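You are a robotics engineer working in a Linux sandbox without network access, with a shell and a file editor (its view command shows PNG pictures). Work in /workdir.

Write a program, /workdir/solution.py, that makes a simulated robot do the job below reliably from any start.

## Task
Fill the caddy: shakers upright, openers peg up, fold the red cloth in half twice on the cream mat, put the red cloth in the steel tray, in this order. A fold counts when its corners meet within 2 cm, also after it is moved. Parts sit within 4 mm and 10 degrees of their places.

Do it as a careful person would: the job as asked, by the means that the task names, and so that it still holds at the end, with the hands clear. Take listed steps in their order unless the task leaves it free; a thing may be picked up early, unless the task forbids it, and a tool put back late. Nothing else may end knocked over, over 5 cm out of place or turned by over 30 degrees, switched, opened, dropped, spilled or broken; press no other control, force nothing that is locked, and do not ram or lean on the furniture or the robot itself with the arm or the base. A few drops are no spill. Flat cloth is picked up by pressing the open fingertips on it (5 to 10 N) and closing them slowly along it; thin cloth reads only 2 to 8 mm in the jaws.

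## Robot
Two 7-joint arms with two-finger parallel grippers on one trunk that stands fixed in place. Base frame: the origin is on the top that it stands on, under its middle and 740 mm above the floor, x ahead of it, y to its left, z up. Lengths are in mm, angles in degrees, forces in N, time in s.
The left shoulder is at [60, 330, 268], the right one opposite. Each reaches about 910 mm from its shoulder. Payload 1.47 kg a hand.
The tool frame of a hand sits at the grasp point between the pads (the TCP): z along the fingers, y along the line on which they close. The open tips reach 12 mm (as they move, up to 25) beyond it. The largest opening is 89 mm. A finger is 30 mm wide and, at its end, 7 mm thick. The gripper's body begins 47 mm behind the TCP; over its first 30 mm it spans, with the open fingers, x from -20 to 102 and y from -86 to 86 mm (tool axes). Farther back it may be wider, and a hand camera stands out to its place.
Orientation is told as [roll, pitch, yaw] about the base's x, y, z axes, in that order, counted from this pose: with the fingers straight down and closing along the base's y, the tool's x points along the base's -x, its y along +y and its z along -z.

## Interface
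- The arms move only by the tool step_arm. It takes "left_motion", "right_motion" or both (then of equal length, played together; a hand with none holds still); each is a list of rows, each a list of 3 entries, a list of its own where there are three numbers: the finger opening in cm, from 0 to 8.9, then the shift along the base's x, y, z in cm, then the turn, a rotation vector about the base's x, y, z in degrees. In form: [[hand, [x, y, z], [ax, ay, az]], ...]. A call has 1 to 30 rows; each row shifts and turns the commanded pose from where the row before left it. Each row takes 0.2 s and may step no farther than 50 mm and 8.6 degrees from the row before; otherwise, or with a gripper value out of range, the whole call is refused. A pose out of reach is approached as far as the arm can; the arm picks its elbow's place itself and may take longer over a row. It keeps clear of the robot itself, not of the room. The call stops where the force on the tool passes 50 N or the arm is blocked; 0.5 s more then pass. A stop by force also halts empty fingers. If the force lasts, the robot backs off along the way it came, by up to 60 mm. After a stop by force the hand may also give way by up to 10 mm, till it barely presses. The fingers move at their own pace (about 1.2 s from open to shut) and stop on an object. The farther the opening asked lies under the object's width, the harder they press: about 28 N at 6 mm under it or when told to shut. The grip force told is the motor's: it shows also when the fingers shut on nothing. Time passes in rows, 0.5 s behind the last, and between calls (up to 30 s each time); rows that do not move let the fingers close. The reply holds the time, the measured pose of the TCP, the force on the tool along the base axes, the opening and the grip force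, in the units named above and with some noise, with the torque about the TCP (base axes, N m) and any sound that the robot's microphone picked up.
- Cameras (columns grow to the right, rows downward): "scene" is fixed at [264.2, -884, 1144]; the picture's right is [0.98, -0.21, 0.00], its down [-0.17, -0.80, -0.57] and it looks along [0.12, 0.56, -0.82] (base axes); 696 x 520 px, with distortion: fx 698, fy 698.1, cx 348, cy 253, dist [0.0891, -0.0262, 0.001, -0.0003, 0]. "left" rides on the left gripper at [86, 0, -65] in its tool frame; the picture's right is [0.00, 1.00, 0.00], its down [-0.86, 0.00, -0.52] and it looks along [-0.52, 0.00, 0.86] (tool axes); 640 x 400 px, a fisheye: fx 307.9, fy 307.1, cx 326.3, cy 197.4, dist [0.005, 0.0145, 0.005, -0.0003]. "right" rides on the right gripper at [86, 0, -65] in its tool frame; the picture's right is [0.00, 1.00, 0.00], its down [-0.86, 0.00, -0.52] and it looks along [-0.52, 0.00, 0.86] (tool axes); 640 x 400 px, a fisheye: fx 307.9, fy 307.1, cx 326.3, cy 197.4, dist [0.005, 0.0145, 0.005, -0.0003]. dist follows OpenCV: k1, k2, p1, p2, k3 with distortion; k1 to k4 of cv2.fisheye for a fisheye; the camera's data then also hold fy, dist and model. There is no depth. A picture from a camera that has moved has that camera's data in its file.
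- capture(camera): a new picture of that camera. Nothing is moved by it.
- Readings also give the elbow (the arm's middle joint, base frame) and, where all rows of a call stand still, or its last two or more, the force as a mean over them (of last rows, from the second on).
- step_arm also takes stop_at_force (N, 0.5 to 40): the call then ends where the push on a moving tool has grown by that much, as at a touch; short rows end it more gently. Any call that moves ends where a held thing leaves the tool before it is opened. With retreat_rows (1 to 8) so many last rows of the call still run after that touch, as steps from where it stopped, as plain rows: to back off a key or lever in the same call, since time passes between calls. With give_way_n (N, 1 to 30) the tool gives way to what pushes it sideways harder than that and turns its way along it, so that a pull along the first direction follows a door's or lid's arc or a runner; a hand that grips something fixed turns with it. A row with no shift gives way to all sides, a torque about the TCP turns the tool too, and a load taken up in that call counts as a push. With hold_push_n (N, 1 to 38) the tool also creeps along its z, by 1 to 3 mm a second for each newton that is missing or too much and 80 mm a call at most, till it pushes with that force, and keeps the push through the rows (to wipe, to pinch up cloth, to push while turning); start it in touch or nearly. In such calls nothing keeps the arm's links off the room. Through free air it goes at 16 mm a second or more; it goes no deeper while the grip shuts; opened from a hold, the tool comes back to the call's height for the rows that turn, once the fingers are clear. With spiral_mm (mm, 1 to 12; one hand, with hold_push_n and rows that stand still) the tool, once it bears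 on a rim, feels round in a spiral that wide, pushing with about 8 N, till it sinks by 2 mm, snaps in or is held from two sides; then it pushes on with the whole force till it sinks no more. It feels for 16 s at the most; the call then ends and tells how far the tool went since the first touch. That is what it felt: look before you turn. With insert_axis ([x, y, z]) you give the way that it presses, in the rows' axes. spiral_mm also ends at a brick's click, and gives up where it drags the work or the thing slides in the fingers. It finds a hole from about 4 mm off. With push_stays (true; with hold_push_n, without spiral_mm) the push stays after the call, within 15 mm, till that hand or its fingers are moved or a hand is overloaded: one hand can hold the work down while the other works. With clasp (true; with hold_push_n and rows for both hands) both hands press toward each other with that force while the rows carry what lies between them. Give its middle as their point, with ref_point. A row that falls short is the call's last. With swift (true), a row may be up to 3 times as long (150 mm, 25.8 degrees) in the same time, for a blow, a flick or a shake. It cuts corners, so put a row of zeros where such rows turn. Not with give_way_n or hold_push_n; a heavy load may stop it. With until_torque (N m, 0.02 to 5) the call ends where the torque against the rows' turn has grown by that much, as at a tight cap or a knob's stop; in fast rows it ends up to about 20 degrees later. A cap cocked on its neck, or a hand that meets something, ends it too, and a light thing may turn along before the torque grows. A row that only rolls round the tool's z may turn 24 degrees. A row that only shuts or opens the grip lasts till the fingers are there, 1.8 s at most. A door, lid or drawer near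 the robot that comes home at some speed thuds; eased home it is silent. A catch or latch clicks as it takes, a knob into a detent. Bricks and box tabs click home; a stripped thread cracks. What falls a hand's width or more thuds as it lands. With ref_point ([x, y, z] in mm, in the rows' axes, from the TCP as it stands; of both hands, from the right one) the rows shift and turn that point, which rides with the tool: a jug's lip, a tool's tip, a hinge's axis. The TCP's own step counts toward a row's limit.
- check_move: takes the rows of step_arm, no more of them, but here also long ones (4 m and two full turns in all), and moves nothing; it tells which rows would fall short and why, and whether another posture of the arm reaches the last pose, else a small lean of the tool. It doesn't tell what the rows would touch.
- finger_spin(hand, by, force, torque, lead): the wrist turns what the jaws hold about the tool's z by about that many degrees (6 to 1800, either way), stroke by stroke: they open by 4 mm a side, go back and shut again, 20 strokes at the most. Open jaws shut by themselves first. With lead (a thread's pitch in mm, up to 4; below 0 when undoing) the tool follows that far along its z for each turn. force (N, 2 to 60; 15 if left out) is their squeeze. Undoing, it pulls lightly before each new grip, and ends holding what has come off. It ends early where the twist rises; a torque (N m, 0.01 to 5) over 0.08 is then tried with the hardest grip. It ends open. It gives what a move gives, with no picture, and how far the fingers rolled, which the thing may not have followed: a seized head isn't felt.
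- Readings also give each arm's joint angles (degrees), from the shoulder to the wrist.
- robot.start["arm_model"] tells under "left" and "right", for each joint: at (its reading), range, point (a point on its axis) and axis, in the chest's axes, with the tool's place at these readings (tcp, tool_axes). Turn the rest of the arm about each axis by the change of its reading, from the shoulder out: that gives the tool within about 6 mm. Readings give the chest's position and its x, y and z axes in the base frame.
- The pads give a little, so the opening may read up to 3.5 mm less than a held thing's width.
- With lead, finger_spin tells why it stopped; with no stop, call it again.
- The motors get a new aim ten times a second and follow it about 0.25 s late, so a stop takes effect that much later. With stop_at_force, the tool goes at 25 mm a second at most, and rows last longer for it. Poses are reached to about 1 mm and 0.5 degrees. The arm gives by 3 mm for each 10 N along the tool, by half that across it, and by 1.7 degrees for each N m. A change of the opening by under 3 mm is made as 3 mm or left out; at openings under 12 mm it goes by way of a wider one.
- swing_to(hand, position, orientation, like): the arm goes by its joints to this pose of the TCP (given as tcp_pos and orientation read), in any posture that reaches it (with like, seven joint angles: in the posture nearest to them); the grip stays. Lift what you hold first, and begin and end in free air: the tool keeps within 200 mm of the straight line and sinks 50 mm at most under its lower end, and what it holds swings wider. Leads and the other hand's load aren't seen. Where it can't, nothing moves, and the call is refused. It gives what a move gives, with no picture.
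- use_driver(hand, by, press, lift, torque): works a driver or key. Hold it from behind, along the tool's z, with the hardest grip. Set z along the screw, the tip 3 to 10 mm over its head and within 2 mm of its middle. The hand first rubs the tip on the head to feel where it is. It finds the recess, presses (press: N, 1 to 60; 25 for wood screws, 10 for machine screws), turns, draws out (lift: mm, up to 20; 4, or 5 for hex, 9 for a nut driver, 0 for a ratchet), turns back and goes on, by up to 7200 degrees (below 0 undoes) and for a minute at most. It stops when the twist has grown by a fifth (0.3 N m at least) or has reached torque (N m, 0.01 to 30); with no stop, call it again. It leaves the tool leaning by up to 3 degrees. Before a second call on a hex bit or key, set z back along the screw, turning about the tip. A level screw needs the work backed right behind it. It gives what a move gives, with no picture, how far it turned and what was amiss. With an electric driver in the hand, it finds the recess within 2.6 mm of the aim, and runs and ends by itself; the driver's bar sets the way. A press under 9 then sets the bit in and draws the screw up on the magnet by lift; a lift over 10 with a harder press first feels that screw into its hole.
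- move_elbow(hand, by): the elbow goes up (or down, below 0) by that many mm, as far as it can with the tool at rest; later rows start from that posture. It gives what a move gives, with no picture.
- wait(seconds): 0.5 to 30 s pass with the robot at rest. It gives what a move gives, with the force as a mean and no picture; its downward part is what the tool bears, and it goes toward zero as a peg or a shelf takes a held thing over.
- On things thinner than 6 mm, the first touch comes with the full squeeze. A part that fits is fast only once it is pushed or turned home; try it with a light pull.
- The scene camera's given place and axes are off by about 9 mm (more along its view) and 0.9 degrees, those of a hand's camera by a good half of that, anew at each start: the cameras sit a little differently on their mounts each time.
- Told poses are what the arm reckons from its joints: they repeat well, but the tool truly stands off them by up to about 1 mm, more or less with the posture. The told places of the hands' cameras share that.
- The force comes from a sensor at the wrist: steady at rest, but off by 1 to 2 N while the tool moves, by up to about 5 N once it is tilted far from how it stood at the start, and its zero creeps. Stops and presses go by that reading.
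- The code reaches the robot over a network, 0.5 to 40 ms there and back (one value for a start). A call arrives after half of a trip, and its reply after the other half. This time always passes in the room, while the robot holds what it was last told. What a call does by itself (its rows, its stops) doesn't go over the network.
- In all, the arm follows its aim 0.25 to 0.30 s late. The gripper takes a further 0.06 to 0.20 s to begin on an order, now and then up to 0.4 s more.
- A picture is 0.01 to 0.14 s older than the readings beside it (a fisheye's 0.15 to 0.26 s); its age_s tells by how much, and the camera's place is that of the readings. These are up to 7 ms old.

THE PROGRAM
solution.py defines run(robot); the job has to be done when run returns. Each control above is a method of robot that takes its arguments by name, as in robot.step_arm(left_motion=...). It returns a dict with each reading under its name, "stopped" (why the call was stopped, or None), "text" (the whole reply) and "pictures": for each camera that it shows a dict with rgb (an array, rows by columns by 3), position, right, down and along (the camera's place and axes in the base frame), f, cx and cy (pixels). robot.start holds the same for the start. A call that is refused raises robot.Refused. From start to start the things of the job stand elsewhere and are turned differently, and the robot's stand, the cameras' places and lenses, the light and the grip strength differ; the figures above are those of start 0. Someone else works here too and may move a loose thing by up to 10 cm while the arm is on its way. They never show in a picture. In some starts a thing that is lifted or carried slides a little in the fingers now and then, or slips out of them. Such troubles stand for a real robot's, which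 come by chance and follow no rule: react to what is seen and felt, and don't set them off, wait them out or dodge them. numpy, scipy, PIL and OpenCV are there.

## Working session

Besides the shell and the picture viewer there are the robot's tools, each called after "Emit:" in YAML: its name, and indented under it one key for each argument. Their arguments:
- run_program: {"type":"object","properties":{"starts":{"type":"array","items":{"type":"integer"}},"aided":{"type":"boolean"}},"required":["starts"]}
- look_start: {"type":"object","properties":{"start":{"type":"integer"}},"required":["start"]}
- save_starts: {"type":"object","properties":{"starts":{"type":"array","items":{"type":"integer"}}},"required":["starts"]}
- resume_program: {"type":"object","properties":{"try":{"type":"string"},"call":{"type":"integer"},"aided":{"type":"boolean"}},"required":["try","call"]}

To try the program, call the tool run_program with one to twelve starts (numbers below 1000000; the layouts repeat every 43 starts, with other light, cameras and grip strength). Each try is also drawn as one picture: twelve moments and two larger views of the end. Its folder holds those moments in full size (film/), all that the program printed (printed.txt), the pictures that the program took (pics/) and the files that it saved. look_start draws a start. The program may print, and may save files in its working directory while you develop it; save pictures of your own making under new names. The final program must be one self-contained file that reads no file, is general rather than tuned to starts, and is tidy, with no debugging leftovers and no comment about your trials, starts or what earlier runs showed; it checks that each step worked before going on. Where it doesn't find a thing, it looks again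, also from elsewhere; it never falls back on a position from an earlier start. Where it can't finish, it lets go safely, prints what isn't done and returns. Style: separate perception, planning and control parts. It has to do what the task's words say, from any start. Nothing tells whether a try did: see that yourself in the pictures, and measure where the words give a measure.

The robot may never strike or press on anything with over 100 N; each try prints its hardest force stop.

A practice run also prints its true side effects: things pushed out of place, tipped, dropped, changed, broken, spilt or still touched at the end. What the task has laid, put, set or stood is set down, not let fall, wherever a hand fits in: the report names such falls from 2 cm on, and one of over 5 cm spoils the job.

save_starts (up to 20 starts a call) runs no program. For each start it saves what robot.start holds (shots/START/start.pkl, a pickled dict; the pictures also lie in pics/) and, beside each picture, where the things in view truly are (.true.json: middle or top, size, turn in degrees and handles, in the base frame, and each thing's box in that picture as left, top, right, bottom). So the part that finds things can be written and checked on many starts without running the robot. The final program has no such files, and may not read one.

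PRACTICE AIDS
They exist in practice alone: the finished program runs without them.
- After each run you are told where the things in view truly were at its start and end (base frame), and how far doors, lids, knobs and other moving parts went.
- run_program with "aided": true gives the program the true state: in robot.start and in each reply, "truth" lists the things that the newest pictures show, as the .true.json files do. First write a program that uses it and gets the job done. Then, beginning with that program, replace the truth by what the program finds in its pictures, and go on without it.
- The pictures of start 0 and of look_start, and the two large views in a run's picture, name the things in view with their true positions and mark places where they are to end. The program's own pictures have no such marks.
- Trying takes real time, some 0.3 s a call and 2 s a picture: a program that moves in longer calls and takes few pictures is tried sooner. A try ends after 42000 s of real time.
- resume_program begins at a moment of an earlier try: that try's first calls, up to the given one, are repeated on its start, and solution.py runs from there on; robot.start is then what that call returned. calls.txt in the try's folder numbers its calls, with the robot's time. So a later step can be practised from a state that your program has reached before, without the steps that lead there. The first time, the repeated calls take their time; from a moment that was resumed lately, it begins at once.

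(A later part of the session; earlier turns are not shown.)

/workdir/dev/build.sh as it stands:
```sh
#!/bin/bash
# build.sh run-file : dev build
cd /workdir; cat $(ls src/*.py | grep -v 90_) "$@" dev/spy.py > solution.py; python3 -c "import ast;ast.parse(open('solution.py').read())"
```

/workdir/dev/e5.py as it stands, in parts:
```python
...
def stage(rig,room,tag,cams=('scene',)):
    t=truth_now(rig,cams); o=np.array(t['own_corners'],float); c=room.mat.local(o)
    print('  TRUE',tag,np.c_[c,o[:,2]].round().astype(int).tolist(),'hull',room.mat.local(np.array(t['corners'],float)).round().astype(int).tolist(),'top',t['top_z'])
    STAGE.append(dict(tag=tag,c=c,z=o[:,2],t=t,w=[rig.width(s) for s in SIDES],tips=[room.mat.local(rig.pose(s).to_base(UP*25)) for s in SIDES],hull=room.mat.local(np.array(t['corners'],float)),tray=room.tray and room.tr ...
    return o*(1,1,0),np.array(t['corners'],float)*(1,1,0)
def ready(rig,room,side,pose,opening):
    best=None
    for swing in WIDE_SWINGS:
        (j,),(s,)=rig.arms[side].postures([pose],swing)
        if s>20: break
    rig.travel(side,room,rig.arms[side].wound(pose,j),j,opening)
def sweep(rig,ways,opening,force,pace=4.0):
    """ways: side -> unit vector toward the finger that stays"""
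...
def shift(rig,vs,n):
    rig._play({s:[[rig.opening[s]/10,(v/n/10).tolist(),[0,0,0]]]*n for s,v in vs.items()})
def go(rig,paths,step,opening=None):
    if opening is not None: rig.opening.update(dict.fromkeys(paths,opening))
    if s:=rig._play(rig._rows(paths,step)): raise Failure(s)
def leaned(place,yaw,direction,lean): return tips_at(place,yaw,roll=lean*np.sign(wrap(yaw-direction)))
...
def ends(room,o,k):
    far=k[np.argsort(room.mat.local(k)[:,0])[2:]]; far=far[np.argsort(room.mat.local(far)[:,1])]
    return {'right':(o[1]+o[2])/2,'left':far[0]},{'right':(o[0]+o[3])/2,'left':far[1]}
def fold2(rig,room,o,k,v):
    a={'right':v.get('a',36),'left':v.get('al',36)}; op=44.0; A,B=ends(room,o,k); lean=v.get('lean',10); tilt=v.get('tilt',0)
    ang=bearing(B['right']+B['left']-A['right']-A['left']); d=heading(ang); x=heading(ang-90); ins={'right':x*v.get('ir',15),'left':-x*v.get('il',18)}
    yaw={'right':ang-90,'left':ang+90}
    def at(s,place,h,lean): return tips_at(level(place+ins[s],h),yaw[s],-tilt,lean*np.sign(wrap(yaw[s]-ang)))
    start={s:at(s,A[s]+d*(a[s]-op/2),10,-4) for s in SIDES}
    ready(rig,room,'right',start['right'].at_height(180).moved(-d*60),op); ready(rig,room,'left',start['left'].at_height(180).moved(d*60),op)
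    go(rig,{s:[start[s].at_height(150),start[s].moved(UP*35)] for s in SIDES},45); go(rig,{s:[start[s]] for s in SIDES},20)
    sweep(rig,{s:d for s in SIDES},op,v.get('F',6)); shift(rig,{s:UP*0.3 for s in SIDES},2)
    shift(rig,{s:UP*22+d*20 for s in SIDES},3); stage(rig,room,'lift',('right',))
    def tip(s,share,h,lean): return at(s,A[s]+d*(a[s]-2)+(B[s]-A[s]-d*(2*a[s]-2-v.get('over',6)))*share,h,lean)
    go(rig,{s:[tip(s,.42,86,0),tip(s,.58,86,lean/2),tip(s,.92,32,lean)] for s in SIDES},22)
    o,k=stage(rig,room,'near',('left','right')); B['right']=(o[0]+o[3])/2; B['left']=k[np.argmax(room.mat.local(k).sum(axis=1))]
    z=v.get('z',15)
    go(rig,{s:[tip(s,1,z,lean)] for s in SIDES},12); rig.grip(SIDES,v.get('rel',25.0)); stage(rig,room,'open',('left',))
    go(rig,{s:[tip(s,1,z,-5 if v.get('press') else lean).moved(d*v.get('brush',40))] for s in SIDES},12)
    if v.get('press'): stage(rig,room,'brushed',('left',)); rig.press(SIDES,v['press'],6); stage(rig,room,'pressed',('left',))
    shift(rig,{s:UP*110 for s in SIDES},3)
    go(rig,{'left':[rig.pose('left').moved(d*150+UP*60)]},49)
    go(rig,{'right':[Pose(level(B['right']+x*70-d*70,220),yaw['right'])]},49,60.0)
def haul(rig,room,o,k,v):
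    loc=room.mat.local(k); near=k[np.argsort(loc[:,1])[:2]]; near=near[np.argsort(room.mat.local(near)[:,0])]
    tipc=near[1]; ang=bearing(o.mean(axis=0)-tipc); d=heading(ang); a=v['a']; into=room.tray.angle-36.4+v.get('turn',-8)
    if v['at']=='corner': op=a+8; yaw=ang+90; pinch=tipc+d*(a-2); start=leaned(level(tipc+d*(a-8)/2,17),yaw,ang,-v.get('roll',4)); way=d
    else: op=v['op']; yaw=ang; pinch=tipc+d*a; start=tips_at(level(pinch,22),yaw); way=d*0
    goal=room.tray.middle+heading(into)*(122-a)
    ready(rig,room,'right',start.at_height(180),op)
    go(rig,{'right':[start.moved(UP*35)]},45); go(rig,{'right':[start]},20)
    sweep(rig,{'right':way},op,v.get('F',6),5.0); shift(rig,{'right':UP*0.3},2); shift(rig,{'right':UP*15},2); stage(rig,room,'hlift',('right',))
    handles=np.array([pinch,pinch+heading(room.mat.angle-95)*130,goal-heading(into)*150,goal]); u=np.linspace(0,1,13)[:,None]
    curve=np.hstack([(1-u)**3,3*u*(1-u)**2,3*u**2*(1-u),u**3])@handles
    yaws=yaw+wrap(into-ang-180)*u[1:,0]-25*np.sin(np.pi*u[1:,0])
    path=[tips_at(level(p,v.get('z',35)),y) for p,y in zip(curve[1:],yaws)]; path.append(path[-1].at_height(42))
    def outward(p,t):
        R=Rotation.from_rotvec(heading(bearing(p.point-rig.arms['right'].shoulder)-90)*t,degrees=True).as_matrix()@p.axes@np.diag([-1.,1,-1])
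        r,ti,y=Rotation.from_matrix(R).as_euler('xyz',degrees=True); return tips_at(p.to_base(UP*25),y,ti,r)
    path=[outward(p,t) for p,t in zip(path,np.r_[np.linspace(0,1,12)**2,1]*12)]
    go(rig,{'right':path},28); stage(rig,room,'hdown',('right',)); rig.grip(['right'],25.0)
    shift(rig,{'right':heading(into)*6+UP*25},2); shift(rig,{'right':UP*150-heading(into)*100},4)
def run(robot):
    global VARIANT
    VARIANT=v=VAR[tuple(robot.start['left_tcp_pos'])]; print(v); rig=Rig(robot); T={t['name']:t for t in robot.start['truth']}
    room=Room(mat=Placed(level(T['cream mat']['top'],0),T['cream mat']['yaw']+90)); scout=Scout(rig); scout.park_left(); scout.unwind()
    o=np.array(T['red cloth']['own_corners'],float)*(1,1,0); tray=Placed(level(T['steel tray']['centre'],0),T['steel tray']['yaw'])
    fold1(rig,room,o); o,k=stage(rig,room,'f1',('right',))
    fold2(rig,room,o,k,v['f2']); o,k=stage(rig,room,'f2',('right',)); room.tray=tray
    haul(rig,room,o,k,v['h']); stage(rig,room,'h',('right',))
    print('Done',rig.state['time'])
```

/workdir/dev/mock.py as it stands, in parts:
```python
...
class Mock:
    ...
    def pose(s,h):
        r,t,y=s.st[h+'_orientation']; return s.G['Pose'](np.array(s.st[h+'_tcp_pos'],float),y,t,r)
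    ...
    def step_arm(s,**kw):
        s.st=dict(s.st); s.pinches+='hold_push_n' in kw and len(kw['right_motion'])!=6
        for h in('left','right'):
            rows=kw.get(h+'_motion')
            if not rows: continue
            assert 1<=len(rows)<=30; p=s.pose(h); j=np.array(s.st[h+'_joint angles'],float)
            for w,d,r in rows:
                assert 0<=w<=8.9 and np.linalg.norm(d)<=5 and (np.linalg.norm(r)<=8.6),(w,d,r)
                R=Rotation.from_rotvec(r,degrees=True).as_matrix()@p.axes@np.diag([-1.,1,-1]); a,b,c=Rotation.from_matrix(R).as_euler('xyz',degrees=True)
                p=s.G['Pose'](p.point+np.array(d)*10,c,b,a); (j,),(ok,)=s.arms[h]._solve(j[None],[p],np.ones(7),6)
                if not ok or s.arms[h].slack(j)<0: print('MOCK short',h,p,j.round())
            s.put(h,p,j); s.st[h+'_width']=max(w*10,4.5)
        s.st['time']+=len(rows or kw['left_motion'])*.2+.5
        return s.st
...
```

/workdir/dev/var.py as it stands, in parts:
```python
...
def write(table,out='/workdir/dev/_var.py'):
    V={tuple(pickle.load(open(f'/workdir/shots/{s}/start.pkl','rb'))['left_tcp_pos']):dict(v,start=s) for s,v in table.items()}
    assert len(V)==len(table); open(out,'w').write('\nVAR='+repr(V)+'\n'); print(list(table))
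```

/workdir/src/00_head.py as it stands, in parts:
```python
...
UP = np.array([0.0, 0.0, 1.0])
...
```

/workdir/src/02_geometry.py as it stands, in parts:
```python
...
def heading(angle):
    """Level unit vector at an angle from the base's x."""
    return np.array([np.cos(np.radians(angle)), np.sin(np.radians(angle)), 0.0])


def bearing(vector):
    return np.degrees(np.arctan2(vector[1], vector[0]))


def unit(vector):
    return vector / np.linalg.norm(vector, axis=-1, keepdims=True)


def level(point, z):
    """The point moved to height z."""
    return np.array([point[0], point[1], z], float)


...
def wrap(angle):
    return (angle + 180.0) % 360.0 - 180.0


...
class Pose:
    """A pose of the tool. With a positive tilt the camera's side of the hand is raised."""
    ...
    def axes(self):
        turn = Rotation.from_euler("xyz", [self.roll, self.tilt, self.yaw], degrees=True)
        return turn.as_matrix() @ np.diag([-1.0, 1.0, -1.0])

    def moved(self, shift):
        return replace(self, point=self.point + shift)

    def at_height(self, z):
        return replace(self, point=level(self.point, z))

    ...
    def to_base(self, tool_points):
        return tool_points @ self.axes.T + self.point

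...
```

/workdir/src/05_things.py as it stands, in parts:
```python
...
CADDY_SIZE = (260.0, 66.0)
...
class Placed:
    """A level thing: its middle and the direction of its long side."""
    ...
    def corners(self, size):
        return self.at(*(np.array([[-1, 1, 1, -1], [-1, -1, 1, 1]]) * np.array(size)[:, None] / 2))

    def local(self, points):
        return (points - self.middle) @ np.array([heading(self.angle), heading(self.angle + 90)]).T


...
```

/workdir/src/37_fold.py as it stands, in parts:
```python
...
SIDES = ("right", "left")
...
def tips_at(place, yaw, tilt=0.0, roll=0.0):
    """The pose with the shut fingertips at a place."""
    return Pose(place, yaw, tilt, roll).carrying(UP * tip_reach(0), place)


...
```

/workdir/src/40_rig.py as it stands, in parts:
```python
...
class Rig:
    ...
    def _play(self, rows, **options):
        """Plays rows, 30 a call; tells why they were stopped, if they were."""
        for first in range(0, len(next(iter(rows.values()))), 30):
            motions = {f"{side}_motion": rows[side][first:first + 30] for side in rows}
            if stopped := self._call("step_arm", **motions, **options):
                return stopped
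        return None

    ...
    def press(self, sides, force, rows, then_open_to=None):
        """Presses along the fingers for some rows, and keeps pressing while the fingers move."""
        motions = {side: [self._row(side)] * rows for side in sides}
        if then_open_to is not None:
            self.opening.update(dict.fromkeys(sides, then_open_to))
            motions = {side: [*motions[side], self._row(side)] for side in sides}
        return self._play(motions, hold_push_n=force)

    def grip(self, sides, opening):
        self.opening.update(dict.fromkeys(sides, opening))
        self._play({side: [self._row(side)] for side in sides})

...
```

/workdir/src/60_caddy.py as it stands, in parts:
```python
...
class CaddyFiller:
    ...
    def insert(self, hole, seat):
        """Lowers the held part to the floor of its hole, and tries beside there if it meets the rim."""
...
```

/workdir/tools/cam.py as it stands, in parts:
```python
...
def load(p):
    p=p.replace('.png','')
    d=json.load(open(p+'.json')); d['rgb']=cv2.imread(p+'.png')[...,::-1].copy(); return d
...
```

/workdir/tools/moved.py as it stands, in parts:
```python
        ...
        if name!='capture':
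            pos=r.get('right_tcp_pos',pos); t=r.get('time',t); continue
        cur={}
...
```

View /workdir/view/m.png

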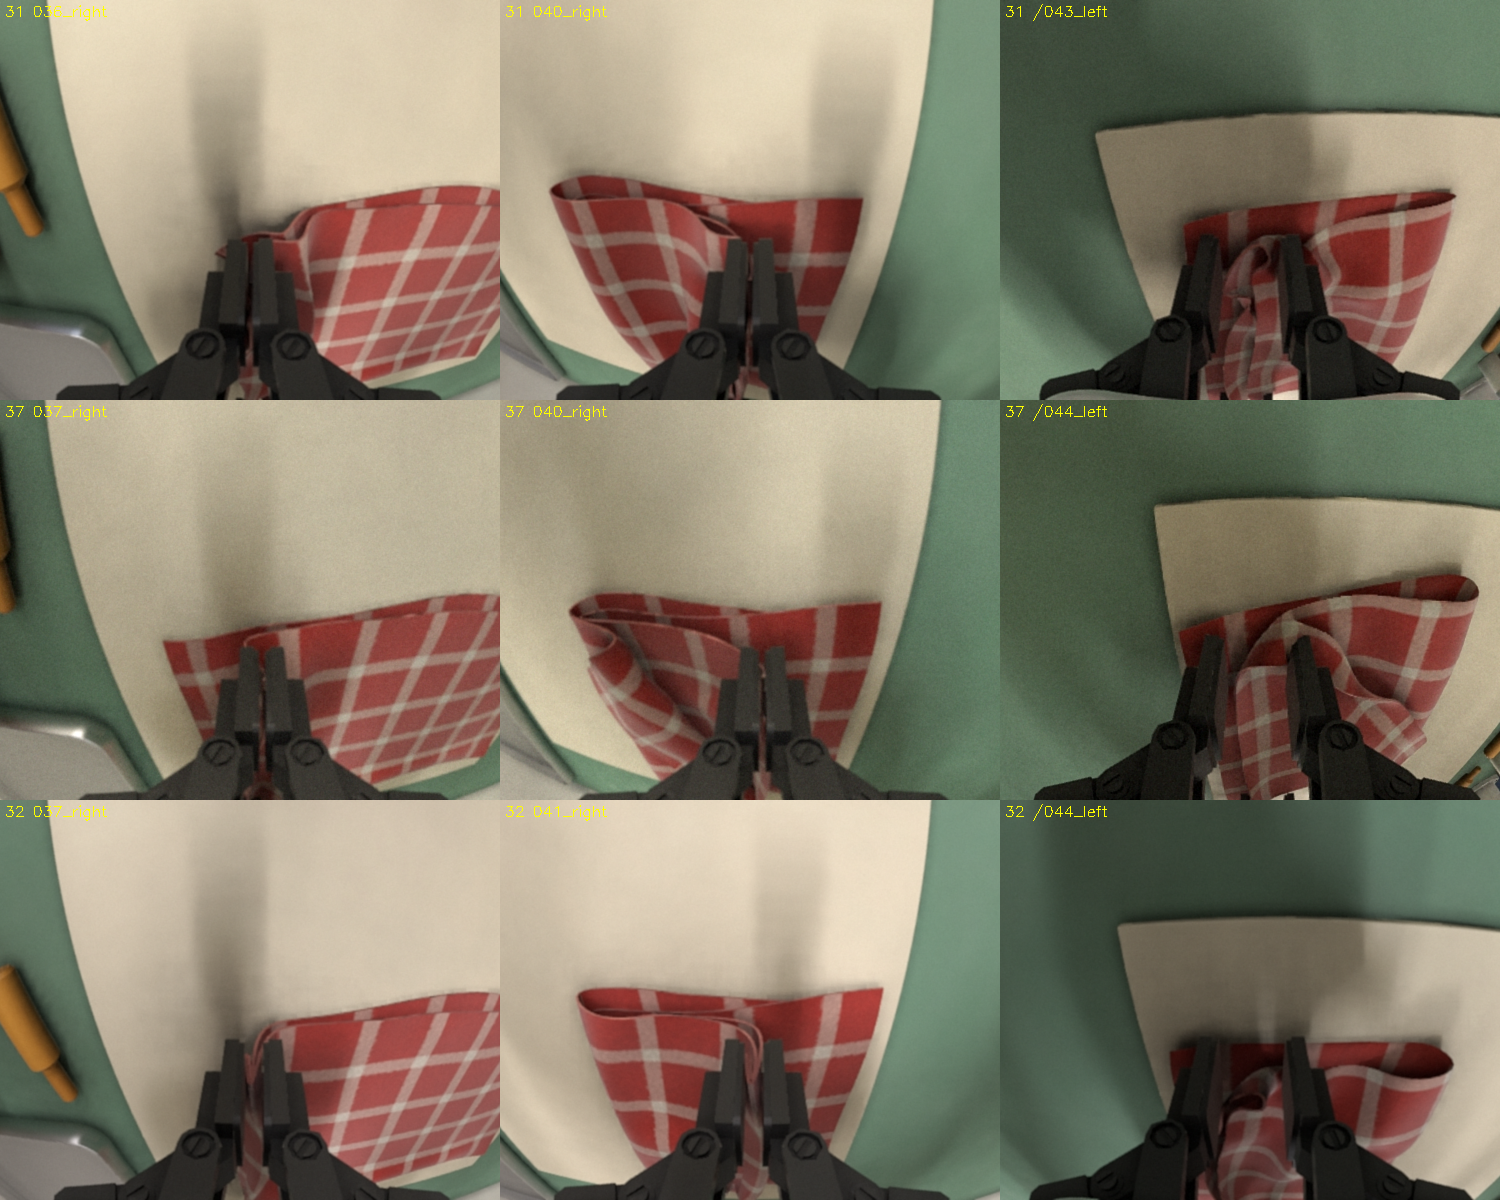

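```bash
cd /workdir; cat > /tmp/h1.py <<'E'
import pickle,numpy as np,glob,json,sys
G={}; exec(''.join(open(f).read() for f in sorted(glob.glob('/workdir/src/*.py')) if '90_' not in f),G); globals().update(G)
for st in (0,1,3,11,16,31,33):
    D=pickle.load(open(f'runs/015_start{st}/stages.pkl','rb')); log=pickle.load(open(f'runs/015_start{st}/log.pkl','rb'))
    S={s['tag']:s for s in D['S']}
    T={t['name']:t for t in json.load(open(glob.glob(f'shots/{st}/**/*scene.true.json',recursive=True)[0]))['things']}
    tray=Placed(level(T['steel tray']['centre'],0),T['steel tray']['yaw'])
    steps=[i for i,l in enumerate(log) if l[1]=='step_arm']
    i=[k for k in steps if len(log[k][2].get('right_motion',[]))>12][-1]; j=steps[steps.index(i)-1]
    p=np.array(log[j][3]['right_tcp_pos'])+np.r_[[[0,0,0]],np.cumsum([r[1] for r in log[i][2]['right_motion']],axis=0)*10]
    def diag(s):
        k=np.array(s['t']['corners'],float); o=np.array(s['t']['own_corners'],float).mean(0); far=k[np.argmax(np.linalg.norm(k-o,axis=1))]; return bearing(far-o),np.linalg.norm((far-o)[:2])
    a0=diag(S['f2']); a1=diag(S['h']); res=[]
    for L in (100,140,180,220):
        t=p[0]*(1,1,0)-heading(a0[0])*L
        for a,b in zip(p,p[1:]):
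            for u in np.linspace(0,1,8)[1:]:
                q=(a+(b-a)*u)*(1,1,0); t=q-unit(q-t)*L
        res.append(round(bearing(q-t)))
    print(st,D['v']['h']['a'],np.round(a0),np.round(a1),res,'tray',tray.angle,tray.local(np.array(S['h']['t']['corners'],float)).round().astype(int).tolist(), 'z',np.array(S['h']['t']['corners'])[:,2],'tip',tray.local(p[-1]).round())
E
python3 /tmp/h1.py; python3 - <<'E'
import json,glob,numpy as np
G={}; exec(''.join(open(f).read() for f in sorted(glob.glob('/workdir/src/*.py')) if '90_' not in f),G); globals().update(G)
for st in range(43):
    T={t['name']:t for t in json.load(open(glob.glob(f'/workdir/shots/{st}/**/*scene.true.json',recursive=True)[0]))['things']}
    if 'stall caddy' not in T or 'steel tray' not in T: print(st,'?'); continue
    m=Placed(level(T['cream mat']['top'],0),T['cream mat']['yaw']+90); c=Placed(level(T['stall caddy']['centre'],0),T['stall caddy']['yaw'])
    k=m.local(c.corners(CADDY_SIZE)); print(st,round(m.angle),m.local(level(T['steel tray']['centre'],0)).round(),round(wrap(2*(T['steel tray']['yaw']-m.angle))/2),k[np.argmax(k.sum(1))].round(),end=' | ')
E
```

```text
0 50 [-44. 228.] [-65. 216.] [-60, -62, -63, -63] tray -3.0 [[71, -91], [133, 18], [-34, 104], [-96, -17]] z [20. 23. 24.  7.] tip [ 46. -51.]
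1 40 [-46. 225.] [-61. 214.] [-58, -61, -62, -62] tray 0.0 [[74, -84], [131, 35], [-30, 113], [-91, -4]] z [18. 24. 38.  5.] tip [ 53. -58.]
3 60 [-29. 227.] [-56. 204.] [-61, -63, -64, -63] tray 0.0 [[58, -73], [111, 47], [-66, 103], [-102, -28]] z [15. 20. 25.  7.] tip [ 39. -44.]
11 50 [-41. 227.] [-62. 210.] [-59, -61, -62, -62] tray -1.0 [[67, -82], [127, 32], [-41, 106], [-99, -11]] z [18.  7. 35.  7.] tip [ 46. -51.]
16 50 [-34. 228.] [-60. 207.] [-60, -62, -63, -62] tray 1.0 [[69, -78], [131, 32], [-34, 108], [-96, -5]] z [18. 19. 37.  6.] tip [ 46. -50.]
31 60 [-37. 228.] [-55. 209.] [-61, -62, -63, -62] tray -3.0 [[76, -74], [122, 38], [-55, 101], [-98, -38]] z [10. 15. 20. 22.] tip [ 39. -44.]
33 50 [-46. 226.] [-57. 201.] [-57, -59, -61, -61] tray 4.0 [[63, -78], [128, 35], [-44, 103], [-97, -19]] z [16. 10. 29.  7.] tip [ 46. -50.]
0 0 [ 211. -296.] -3 [  49. -324.] | 1 0 [ 200. -287.] 0 [  25. -338.] | 2 0 [ 216. -305.] 1 [  -2. -341.] | 3 0 [ 200. -287.] 0 [  31. -334.] | 4 45 [ 200. -286.] 0 [ -31. -312.] | 5 0 [ 207. -292.] 1 [  29. -342.] | 6 0 [ 213. -299.] 0 [ -35. -359.] | 7 45 [ 206. -292.] -1 [  40. -316.] | 8 0 [ 215. -300.] -3 [  26. -345.] | 9 45 [ 203. -295.] -1 [  24. -335.] | 10 45 [ 205. -305.] 1 [ -13. -321.] | 11 0 [ 203. -299.] -1 [  48. -346.] | 12 45 [ 201. -287.] 0 [ -19. -335.] | 13 45 [ 213. -301.] -3 [  18. -342.] | 14 0 [ 209. -306.] 0 [  28. -347.] | 15 0 [ 208. -294.] -1 [  20. -347.] | 16 0 [ 204. -293.] 1 [  32. -319.] | 17 0 [ 197. -303.] 1 [ -14. -324.] | 18 0 [ 200. -287.] 0 [  42. -320.] | 19 45 [ 201. -287.] 0 [  40. -323.] | 20 45 [ 204. -304.] -1 [  48. -333.] | 21 0 [ 202. -285.] 6 [  22. -334.] | 22 ?
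23 45 [ 173. -305.] 0 [-178. -307.] | 24 45 [ 206. -286.] 5 [  42. -346.] | 25 ?
26 45 [ 206. -297.] -4 [  14. -317.] | 27 45 [ 206. -295.] 4 [  39. -322.] | 28 45 [ 212. -284.] 2 [ -17. -342.] | 29 ?
30 0 [ 200. -297.] -1 [  47. -313.] | 31 0 [ 200. -296.] -3 [  40. -322.] | 32 0 [ 212. -288.] 3 [  41. -339.] | 33 0 [ 201. -295.] 4 [ -11. -331.] | 34 45 [ 208. -301.] 3 [ -82. -304.] | 35 0 [ 200. -287.] 0 [  41. -341.] | 36 ?
37 0 [ 200. -287.] 0 [  11. -334.] | 38 0 [ 202. -298.] 1 [  38. -342.] | 39 0 [ 204. -300.] -2 [  -3. -311.] | 40 45 [ 200. -305.] -1 [ -60. -295.] | 41 ?
42 0 [ 197. -289.] -1 [  29. -319.] | 
```

```bash
cd /workdir; cat > /tmp/h2.py <<'E'
import numpy as np,glob,itertools
G={}; exec(''.join(open(f).read() for f in sorted(glob.glob('/workdir/src/*.py')) if '90_' not in f),G); globals().update(G)
u=np.linspace(0,1,61)[:,None]; B=np.hstack([(1-u)**3,3*u*(1-u)**2,3*u**2*(1-u),u**3])
for end,y0 in ((170,15),(120,15),(80,15),(170,-40)):
  p0=np.array([end,y0,0])-heading(-36)*48; tray=np.array([203,-295,0.]); R=[]
  for a1,h1,a2,h2 in itertools.product((-85,-95,-105),(100,150,200,250),(-25,-10,0,10),(80,120,160,200)):
    goal=tray+heading(-46)*72
    c=B@np.array([p0,p0+heading(a1)*h1,goal-heading(a2)*h2,goal]); t=p0-heading(-36)*150; al=[];th=[]
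    for a,q in zip(c,c[1:]):
        al.append(wrap(bearing(q-a)-bearing(a-t))); t=q-unit(q-t)*150; th.append(bearing(q-t))
    R.append((round(th[-1]),a1,h1,a2,h2,round(min(al)),round(max(al)),round(np.linalg.norm(c-[50,-313,0],axis=1).min())))
  for lim in (36,45,55):
    print(end,y0,lim,sorted([r for r in R if r[5]>-62 and r[6]<=lim],reverse=True)[:3])
E
python3 /tmp/h2.py
```

```text
170 15 36 [(-51, -95, 250, -25, 200, -59, 31, 99), (-52, -95, 250, -25, 160, -59, 30, 109), (-52, -95, 200, -25, 200, -59, 29, 106)]
170 15 45 [(-47, -95, 250, -10, 200, -59, 42, 82), (-48, -95, 200, -10, 200, -59, 40, 89), (-49, -85, 250, -10, 200, -49, 44, 92)]
170 15 55 [(-44, -95, 250, 0, 200, -59, 49, 75), (-45, -95, 200, 0, 200, -59, 48, 81), (-46, -95, 150, 0, 200, -59, 48, 87)]
120 15 36 [(-41, -95, 250, -10, 200, -59, 35, 69), (-42, -95, 200, -10, 200, -59, 34, 77), (-43, -95, 250, -10, 160, -59, 34, 81)]
120 15 45 [(-38, -95, 250, 0, 200, -59, 42, 59), (-39, -95, 200, 0, 200, -59, 41, 67), (-41, -85, 250, 0, 200, -49, 45, 70)]
120 15 55 [(-35, -95, 250, 10, 200, -59, 49, 53), (-37, -95, 200, 10, 200, -59, 49, 61), (-38, -85, 250, 10, 200, -49, 53, 65)]
80 15 36 [(-37, -95, 250, -10, 200, -59, 31, 59), (-38, -95, 250, -10, 160, -59, 30, 70), (-38, -95, 200, -10, 200, -59, 30, 68)]
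80 15 45 [(-31, -95, 250, 10, 200, -59, 44, 40), (-33, -95, 200, 10, 200, -59, 44, 49), (-34, -95, 250, 10, 160, -59, 45, 55)]
80 15 55 [(-31, -95, 250, 10, 200, -59, 44, 40), (-33, -85, 250, 10, 200, -49, 47, 51), (-33, -95, 200, 10, 200, -59, 44, 49)]
170 -40 36 [(-49, -95, 250, -25, 200, -59, 35, 90), (-50, -95, 250, -25, 160, -59, 32, 100), (-50, -95, 200, -25, 200, -59, 30, 98)]
170 -40 45 [(-44, -95, 250, -10, 200, -59, 44, 74), (-46, -95, 200, -10, 200, -59, 41, 81), (-47, -95, 250, -10, 160, -59, 42, 88)]
170 -40 55 [(-42, -95, 250, 0, 200, -59, 51, 67), (-42, -95, 150, 10, 200, -59, 55, 76), (-43, -95, 200, 0, 200, -59, 48, 74)]
```

```bash
cd /workdir; python3 - <<'E'
s=open('dev/e5.py').read()
i=s.index('def fold2('); j=s.index('def run(robot)')
new='''def fold2(rig,room,o,k,v):
    a=v.get('a',36); op=a+8.0; A,B=ends(room,o,k); lean=v.get('lean',10)
    ang=bearing(B['right']+B['left']-A['right']-A['left']); d=heading(ang); x=heading(ang-90); ins={'right':x*v.get('ir',15),'left':-x*v.get('il',12)}
    yaw={'right':ang-90,'left':ang+90}
    def at(s,place,h,lean): return tips_at(level(place+ins[s],h),yaw[s],0,lean*np.sign(wrap(yaw[s]-ang)))
    start={s:at(s,A[s]+d*(a-op/2),10,-4*36/a) for s in SIDES}
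    ready(rig,room,'right',start['right'].at_height(180).moved(-d*60),op); ready(rig,room,'left',start['left'].at_height(180).moved(d*60),op)
    go(rig,{s:[start[s].at_height(150),start[s].moved(UP*35)] for s in SIDES},45); go(rig,{s:[start[s]] for s in SIDES},20)
    sweep(rig,{s:d for s in SIDES},op,v.get('F',6)); shift(rig,{s:UP*0.3 for s in SIDES},2)
    shift(rig,{s:UP*22+d*20 for s in SIDES},3); stage(rig,room,'lift',('right',))
    def tip(s,share,h,lean): return at(s,A[s]+d*(a-2)+(B[s]-A[s]-d*(2*a-2-v.get('over',6))+x*v.get('dx',-8))*share,h,lean)
    H=(141-a)*.82
    go(rig,{s:[tip(s,.42,H,0),tip(s,.58,H,lean/2),tip(s,.92,32,lean)] for s in SIDES},v.get('step',22))
    o,k=stage(rig,room,'near',('right',)); moved=(o[0]+o[3])/2-B['right']; B={s:B[s]+moved for s in SIDES}
    z=v.get('z',15)
    go(rig,{s:[tip(s,1,z,lean)] for s in SIDES},12); rig.grip(SIDES,v.get('rel',25.0)); stage(rig,room,'open',('right',))
    go(rig,{s:[tip(s,1,z,-5).moved(d*(a+v.get('brush',4)))] for s in SIDES},12)
    if v.get('press'):
        rig.press(SIDES,v['press'],v.get('rows',6)); stage(rig,room,'pressed',('right',))
        if v.get('iron'): rig._play({s:[[rig.opening[s]/10,(d*v['iron']/40).tolist(),[0,0,0]]]*4 for s in SIDES},hold_push_n=v['press']); stage(rig,room,'ironed',('right',))
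    shift(rig,{s:UP*110 for s in SIDES},3)
    go(rig,{'left':[rig.pose('left').moved(d*150+UP*60)]},49)
    go(rig,{'right':[Pose(level(B['right']+x*70-d*70,220),yaw['right'])]},49,60.0)
def haul(rig,room,o,k,v):
    loc=room.mat.local(k); near=k[np.argsort(loc[:,1])[:2]]; near=near[np.argsort(room.mat.local(near)[:,0])]
    tipc=near[1]; ang=bearing(o.mean(axis=0)-tipc); d=heading(ang); a=v.get('a',50); into=room.tray.angle-36.4-10
    op=a+8; yaw=ang+90; pinch=tipc+d*(a-2); start=leaned(level(tipc+d*(a-8)/2,17),yaw,ang,-v.get('roll',2)); way=d
    goal=room.tray.middle+heading(into)*(120-a)
    ready(rig,room,'right',start.at_height(180),op)
    go(rig,{'right':[start.moved(UP*35)]},45); go(rig,{'right':[start]},20)
    sweep(rig,{'right':way},op,v.get('F',5),5.0); shift(rig,{'right':UP*0.3},2); shift(rig,{'right':UP*15},2); stage(rig,room,'hlift',('right',))
    h1,a2,h2=v.get('c',(200,-10,200))
    handles=np.array([pinch,pinch+heading(room.mat.angle-95)*h1,goal-heading(room.mat.angle+a2)*h2,goal]); u=np.linspace(0,1,19)[:,None]
    curve=np.hstack([(1-u)**3,3*u*(1-u)**2,3*u**2*(1-u),u**3])@handles
    t=pinch+d*150; yaws=[]
    for q in curve[1:]: t=q-unit(q-t)*150; yaws.append(yaw+wrap(bearing(t-q)-ang))
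    yaws=np.array(yaws)+np.linspace(0,1,18)**3*v.get('twist',0)
    path=[tips_at(level(p,v.get('z',35)),y) for p,y in zip(curve[1:],yaws)]; path.append(path[-1].at_height(v.get('zend',42)))
    def outward(p,t):
        R=Rotation.from_rotvec(heading(bearing(p.point-rig.arms['right'].shoulder)-90)*t,degrees=True).as_matrix()@p.axes@np.diag([-1.,1,-1])
        r,ti,y=Rotation.from_matrix(R).as_euler('xyz',degrees=True); return tips_at(p.to_base(UP*25),y,ti,r)
    path=[outward(p,t) for p,t in zip(path,np.r_[np.linspace(0,1,18)**3,1]*12)]
    go(rig,{'right':path},45); stage(rig,room,'hdown',('right',)); rig.grip(['right'],25.0)
    shift(rig,{'right':heading(into)*6+UP*25},2); shift(rig,{'right':UP*150-heading(into)*100},4)
'''
open('dev/e6.py','w').write(s[:i]+new+s[j:])
import sys; sys.path.insert(0,'dev'); import var
var.write({0:dict(f2={},h={}),1:dict(f2=dict(press=5),h=dict(twist=15)),3:dict(f2=dict(press=20,rows=15),h=dict(c=(250,0,200))),
8:dict(f2=dict(press=35,rows=25,brush=-2),h=dict(zend=22)),11:dict(f2=dict(press=4,iron=7),h=dict(a=40)),15:dict(f2=dict(ir=40,press=5),h=dict(a=60)),
16:dict(f2=dict(a=54,press=5),h=dict(z=45)),30:dict(f2=dict(a=71,press=5),h=dict(twist=15,zend=22)),31:dict(f2=dict(a=54),h=dict(c=(250,0,200),twist=15)),
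32:dict(f2=dict(step=40,press=5),h=dict(a=40,zend=22)),33:dict(f2=dict(press=4,iron=12,ir=28),h=dict(z=60)),37:dict(f2=dict(over=14,press=5),h=dict(a=70))})
E
dev/build.sh dev/_var.py dev/e6.py; python3 dev/mock.py 0 30 11; tail -3 /tmp/mock/out.txt | cut -c1-200
```

```text
[0, 1, 3, 8, 11, 15, 16, 30, 31, 32, 33, 37]
Done 72.00000000000001

0 []
Done 74.90000000000002

30 []
Done 74.20000000000002

11 []
#56 capture right
  TRUE h [[-35, 141, 4], [-33, 141, 4], [-31, 141, 4], [-27, 141, 4]] hull [[-35, 141], [-33, 0], [160, 0], [160, 141]] top 19
Done 74.20000000000002
```

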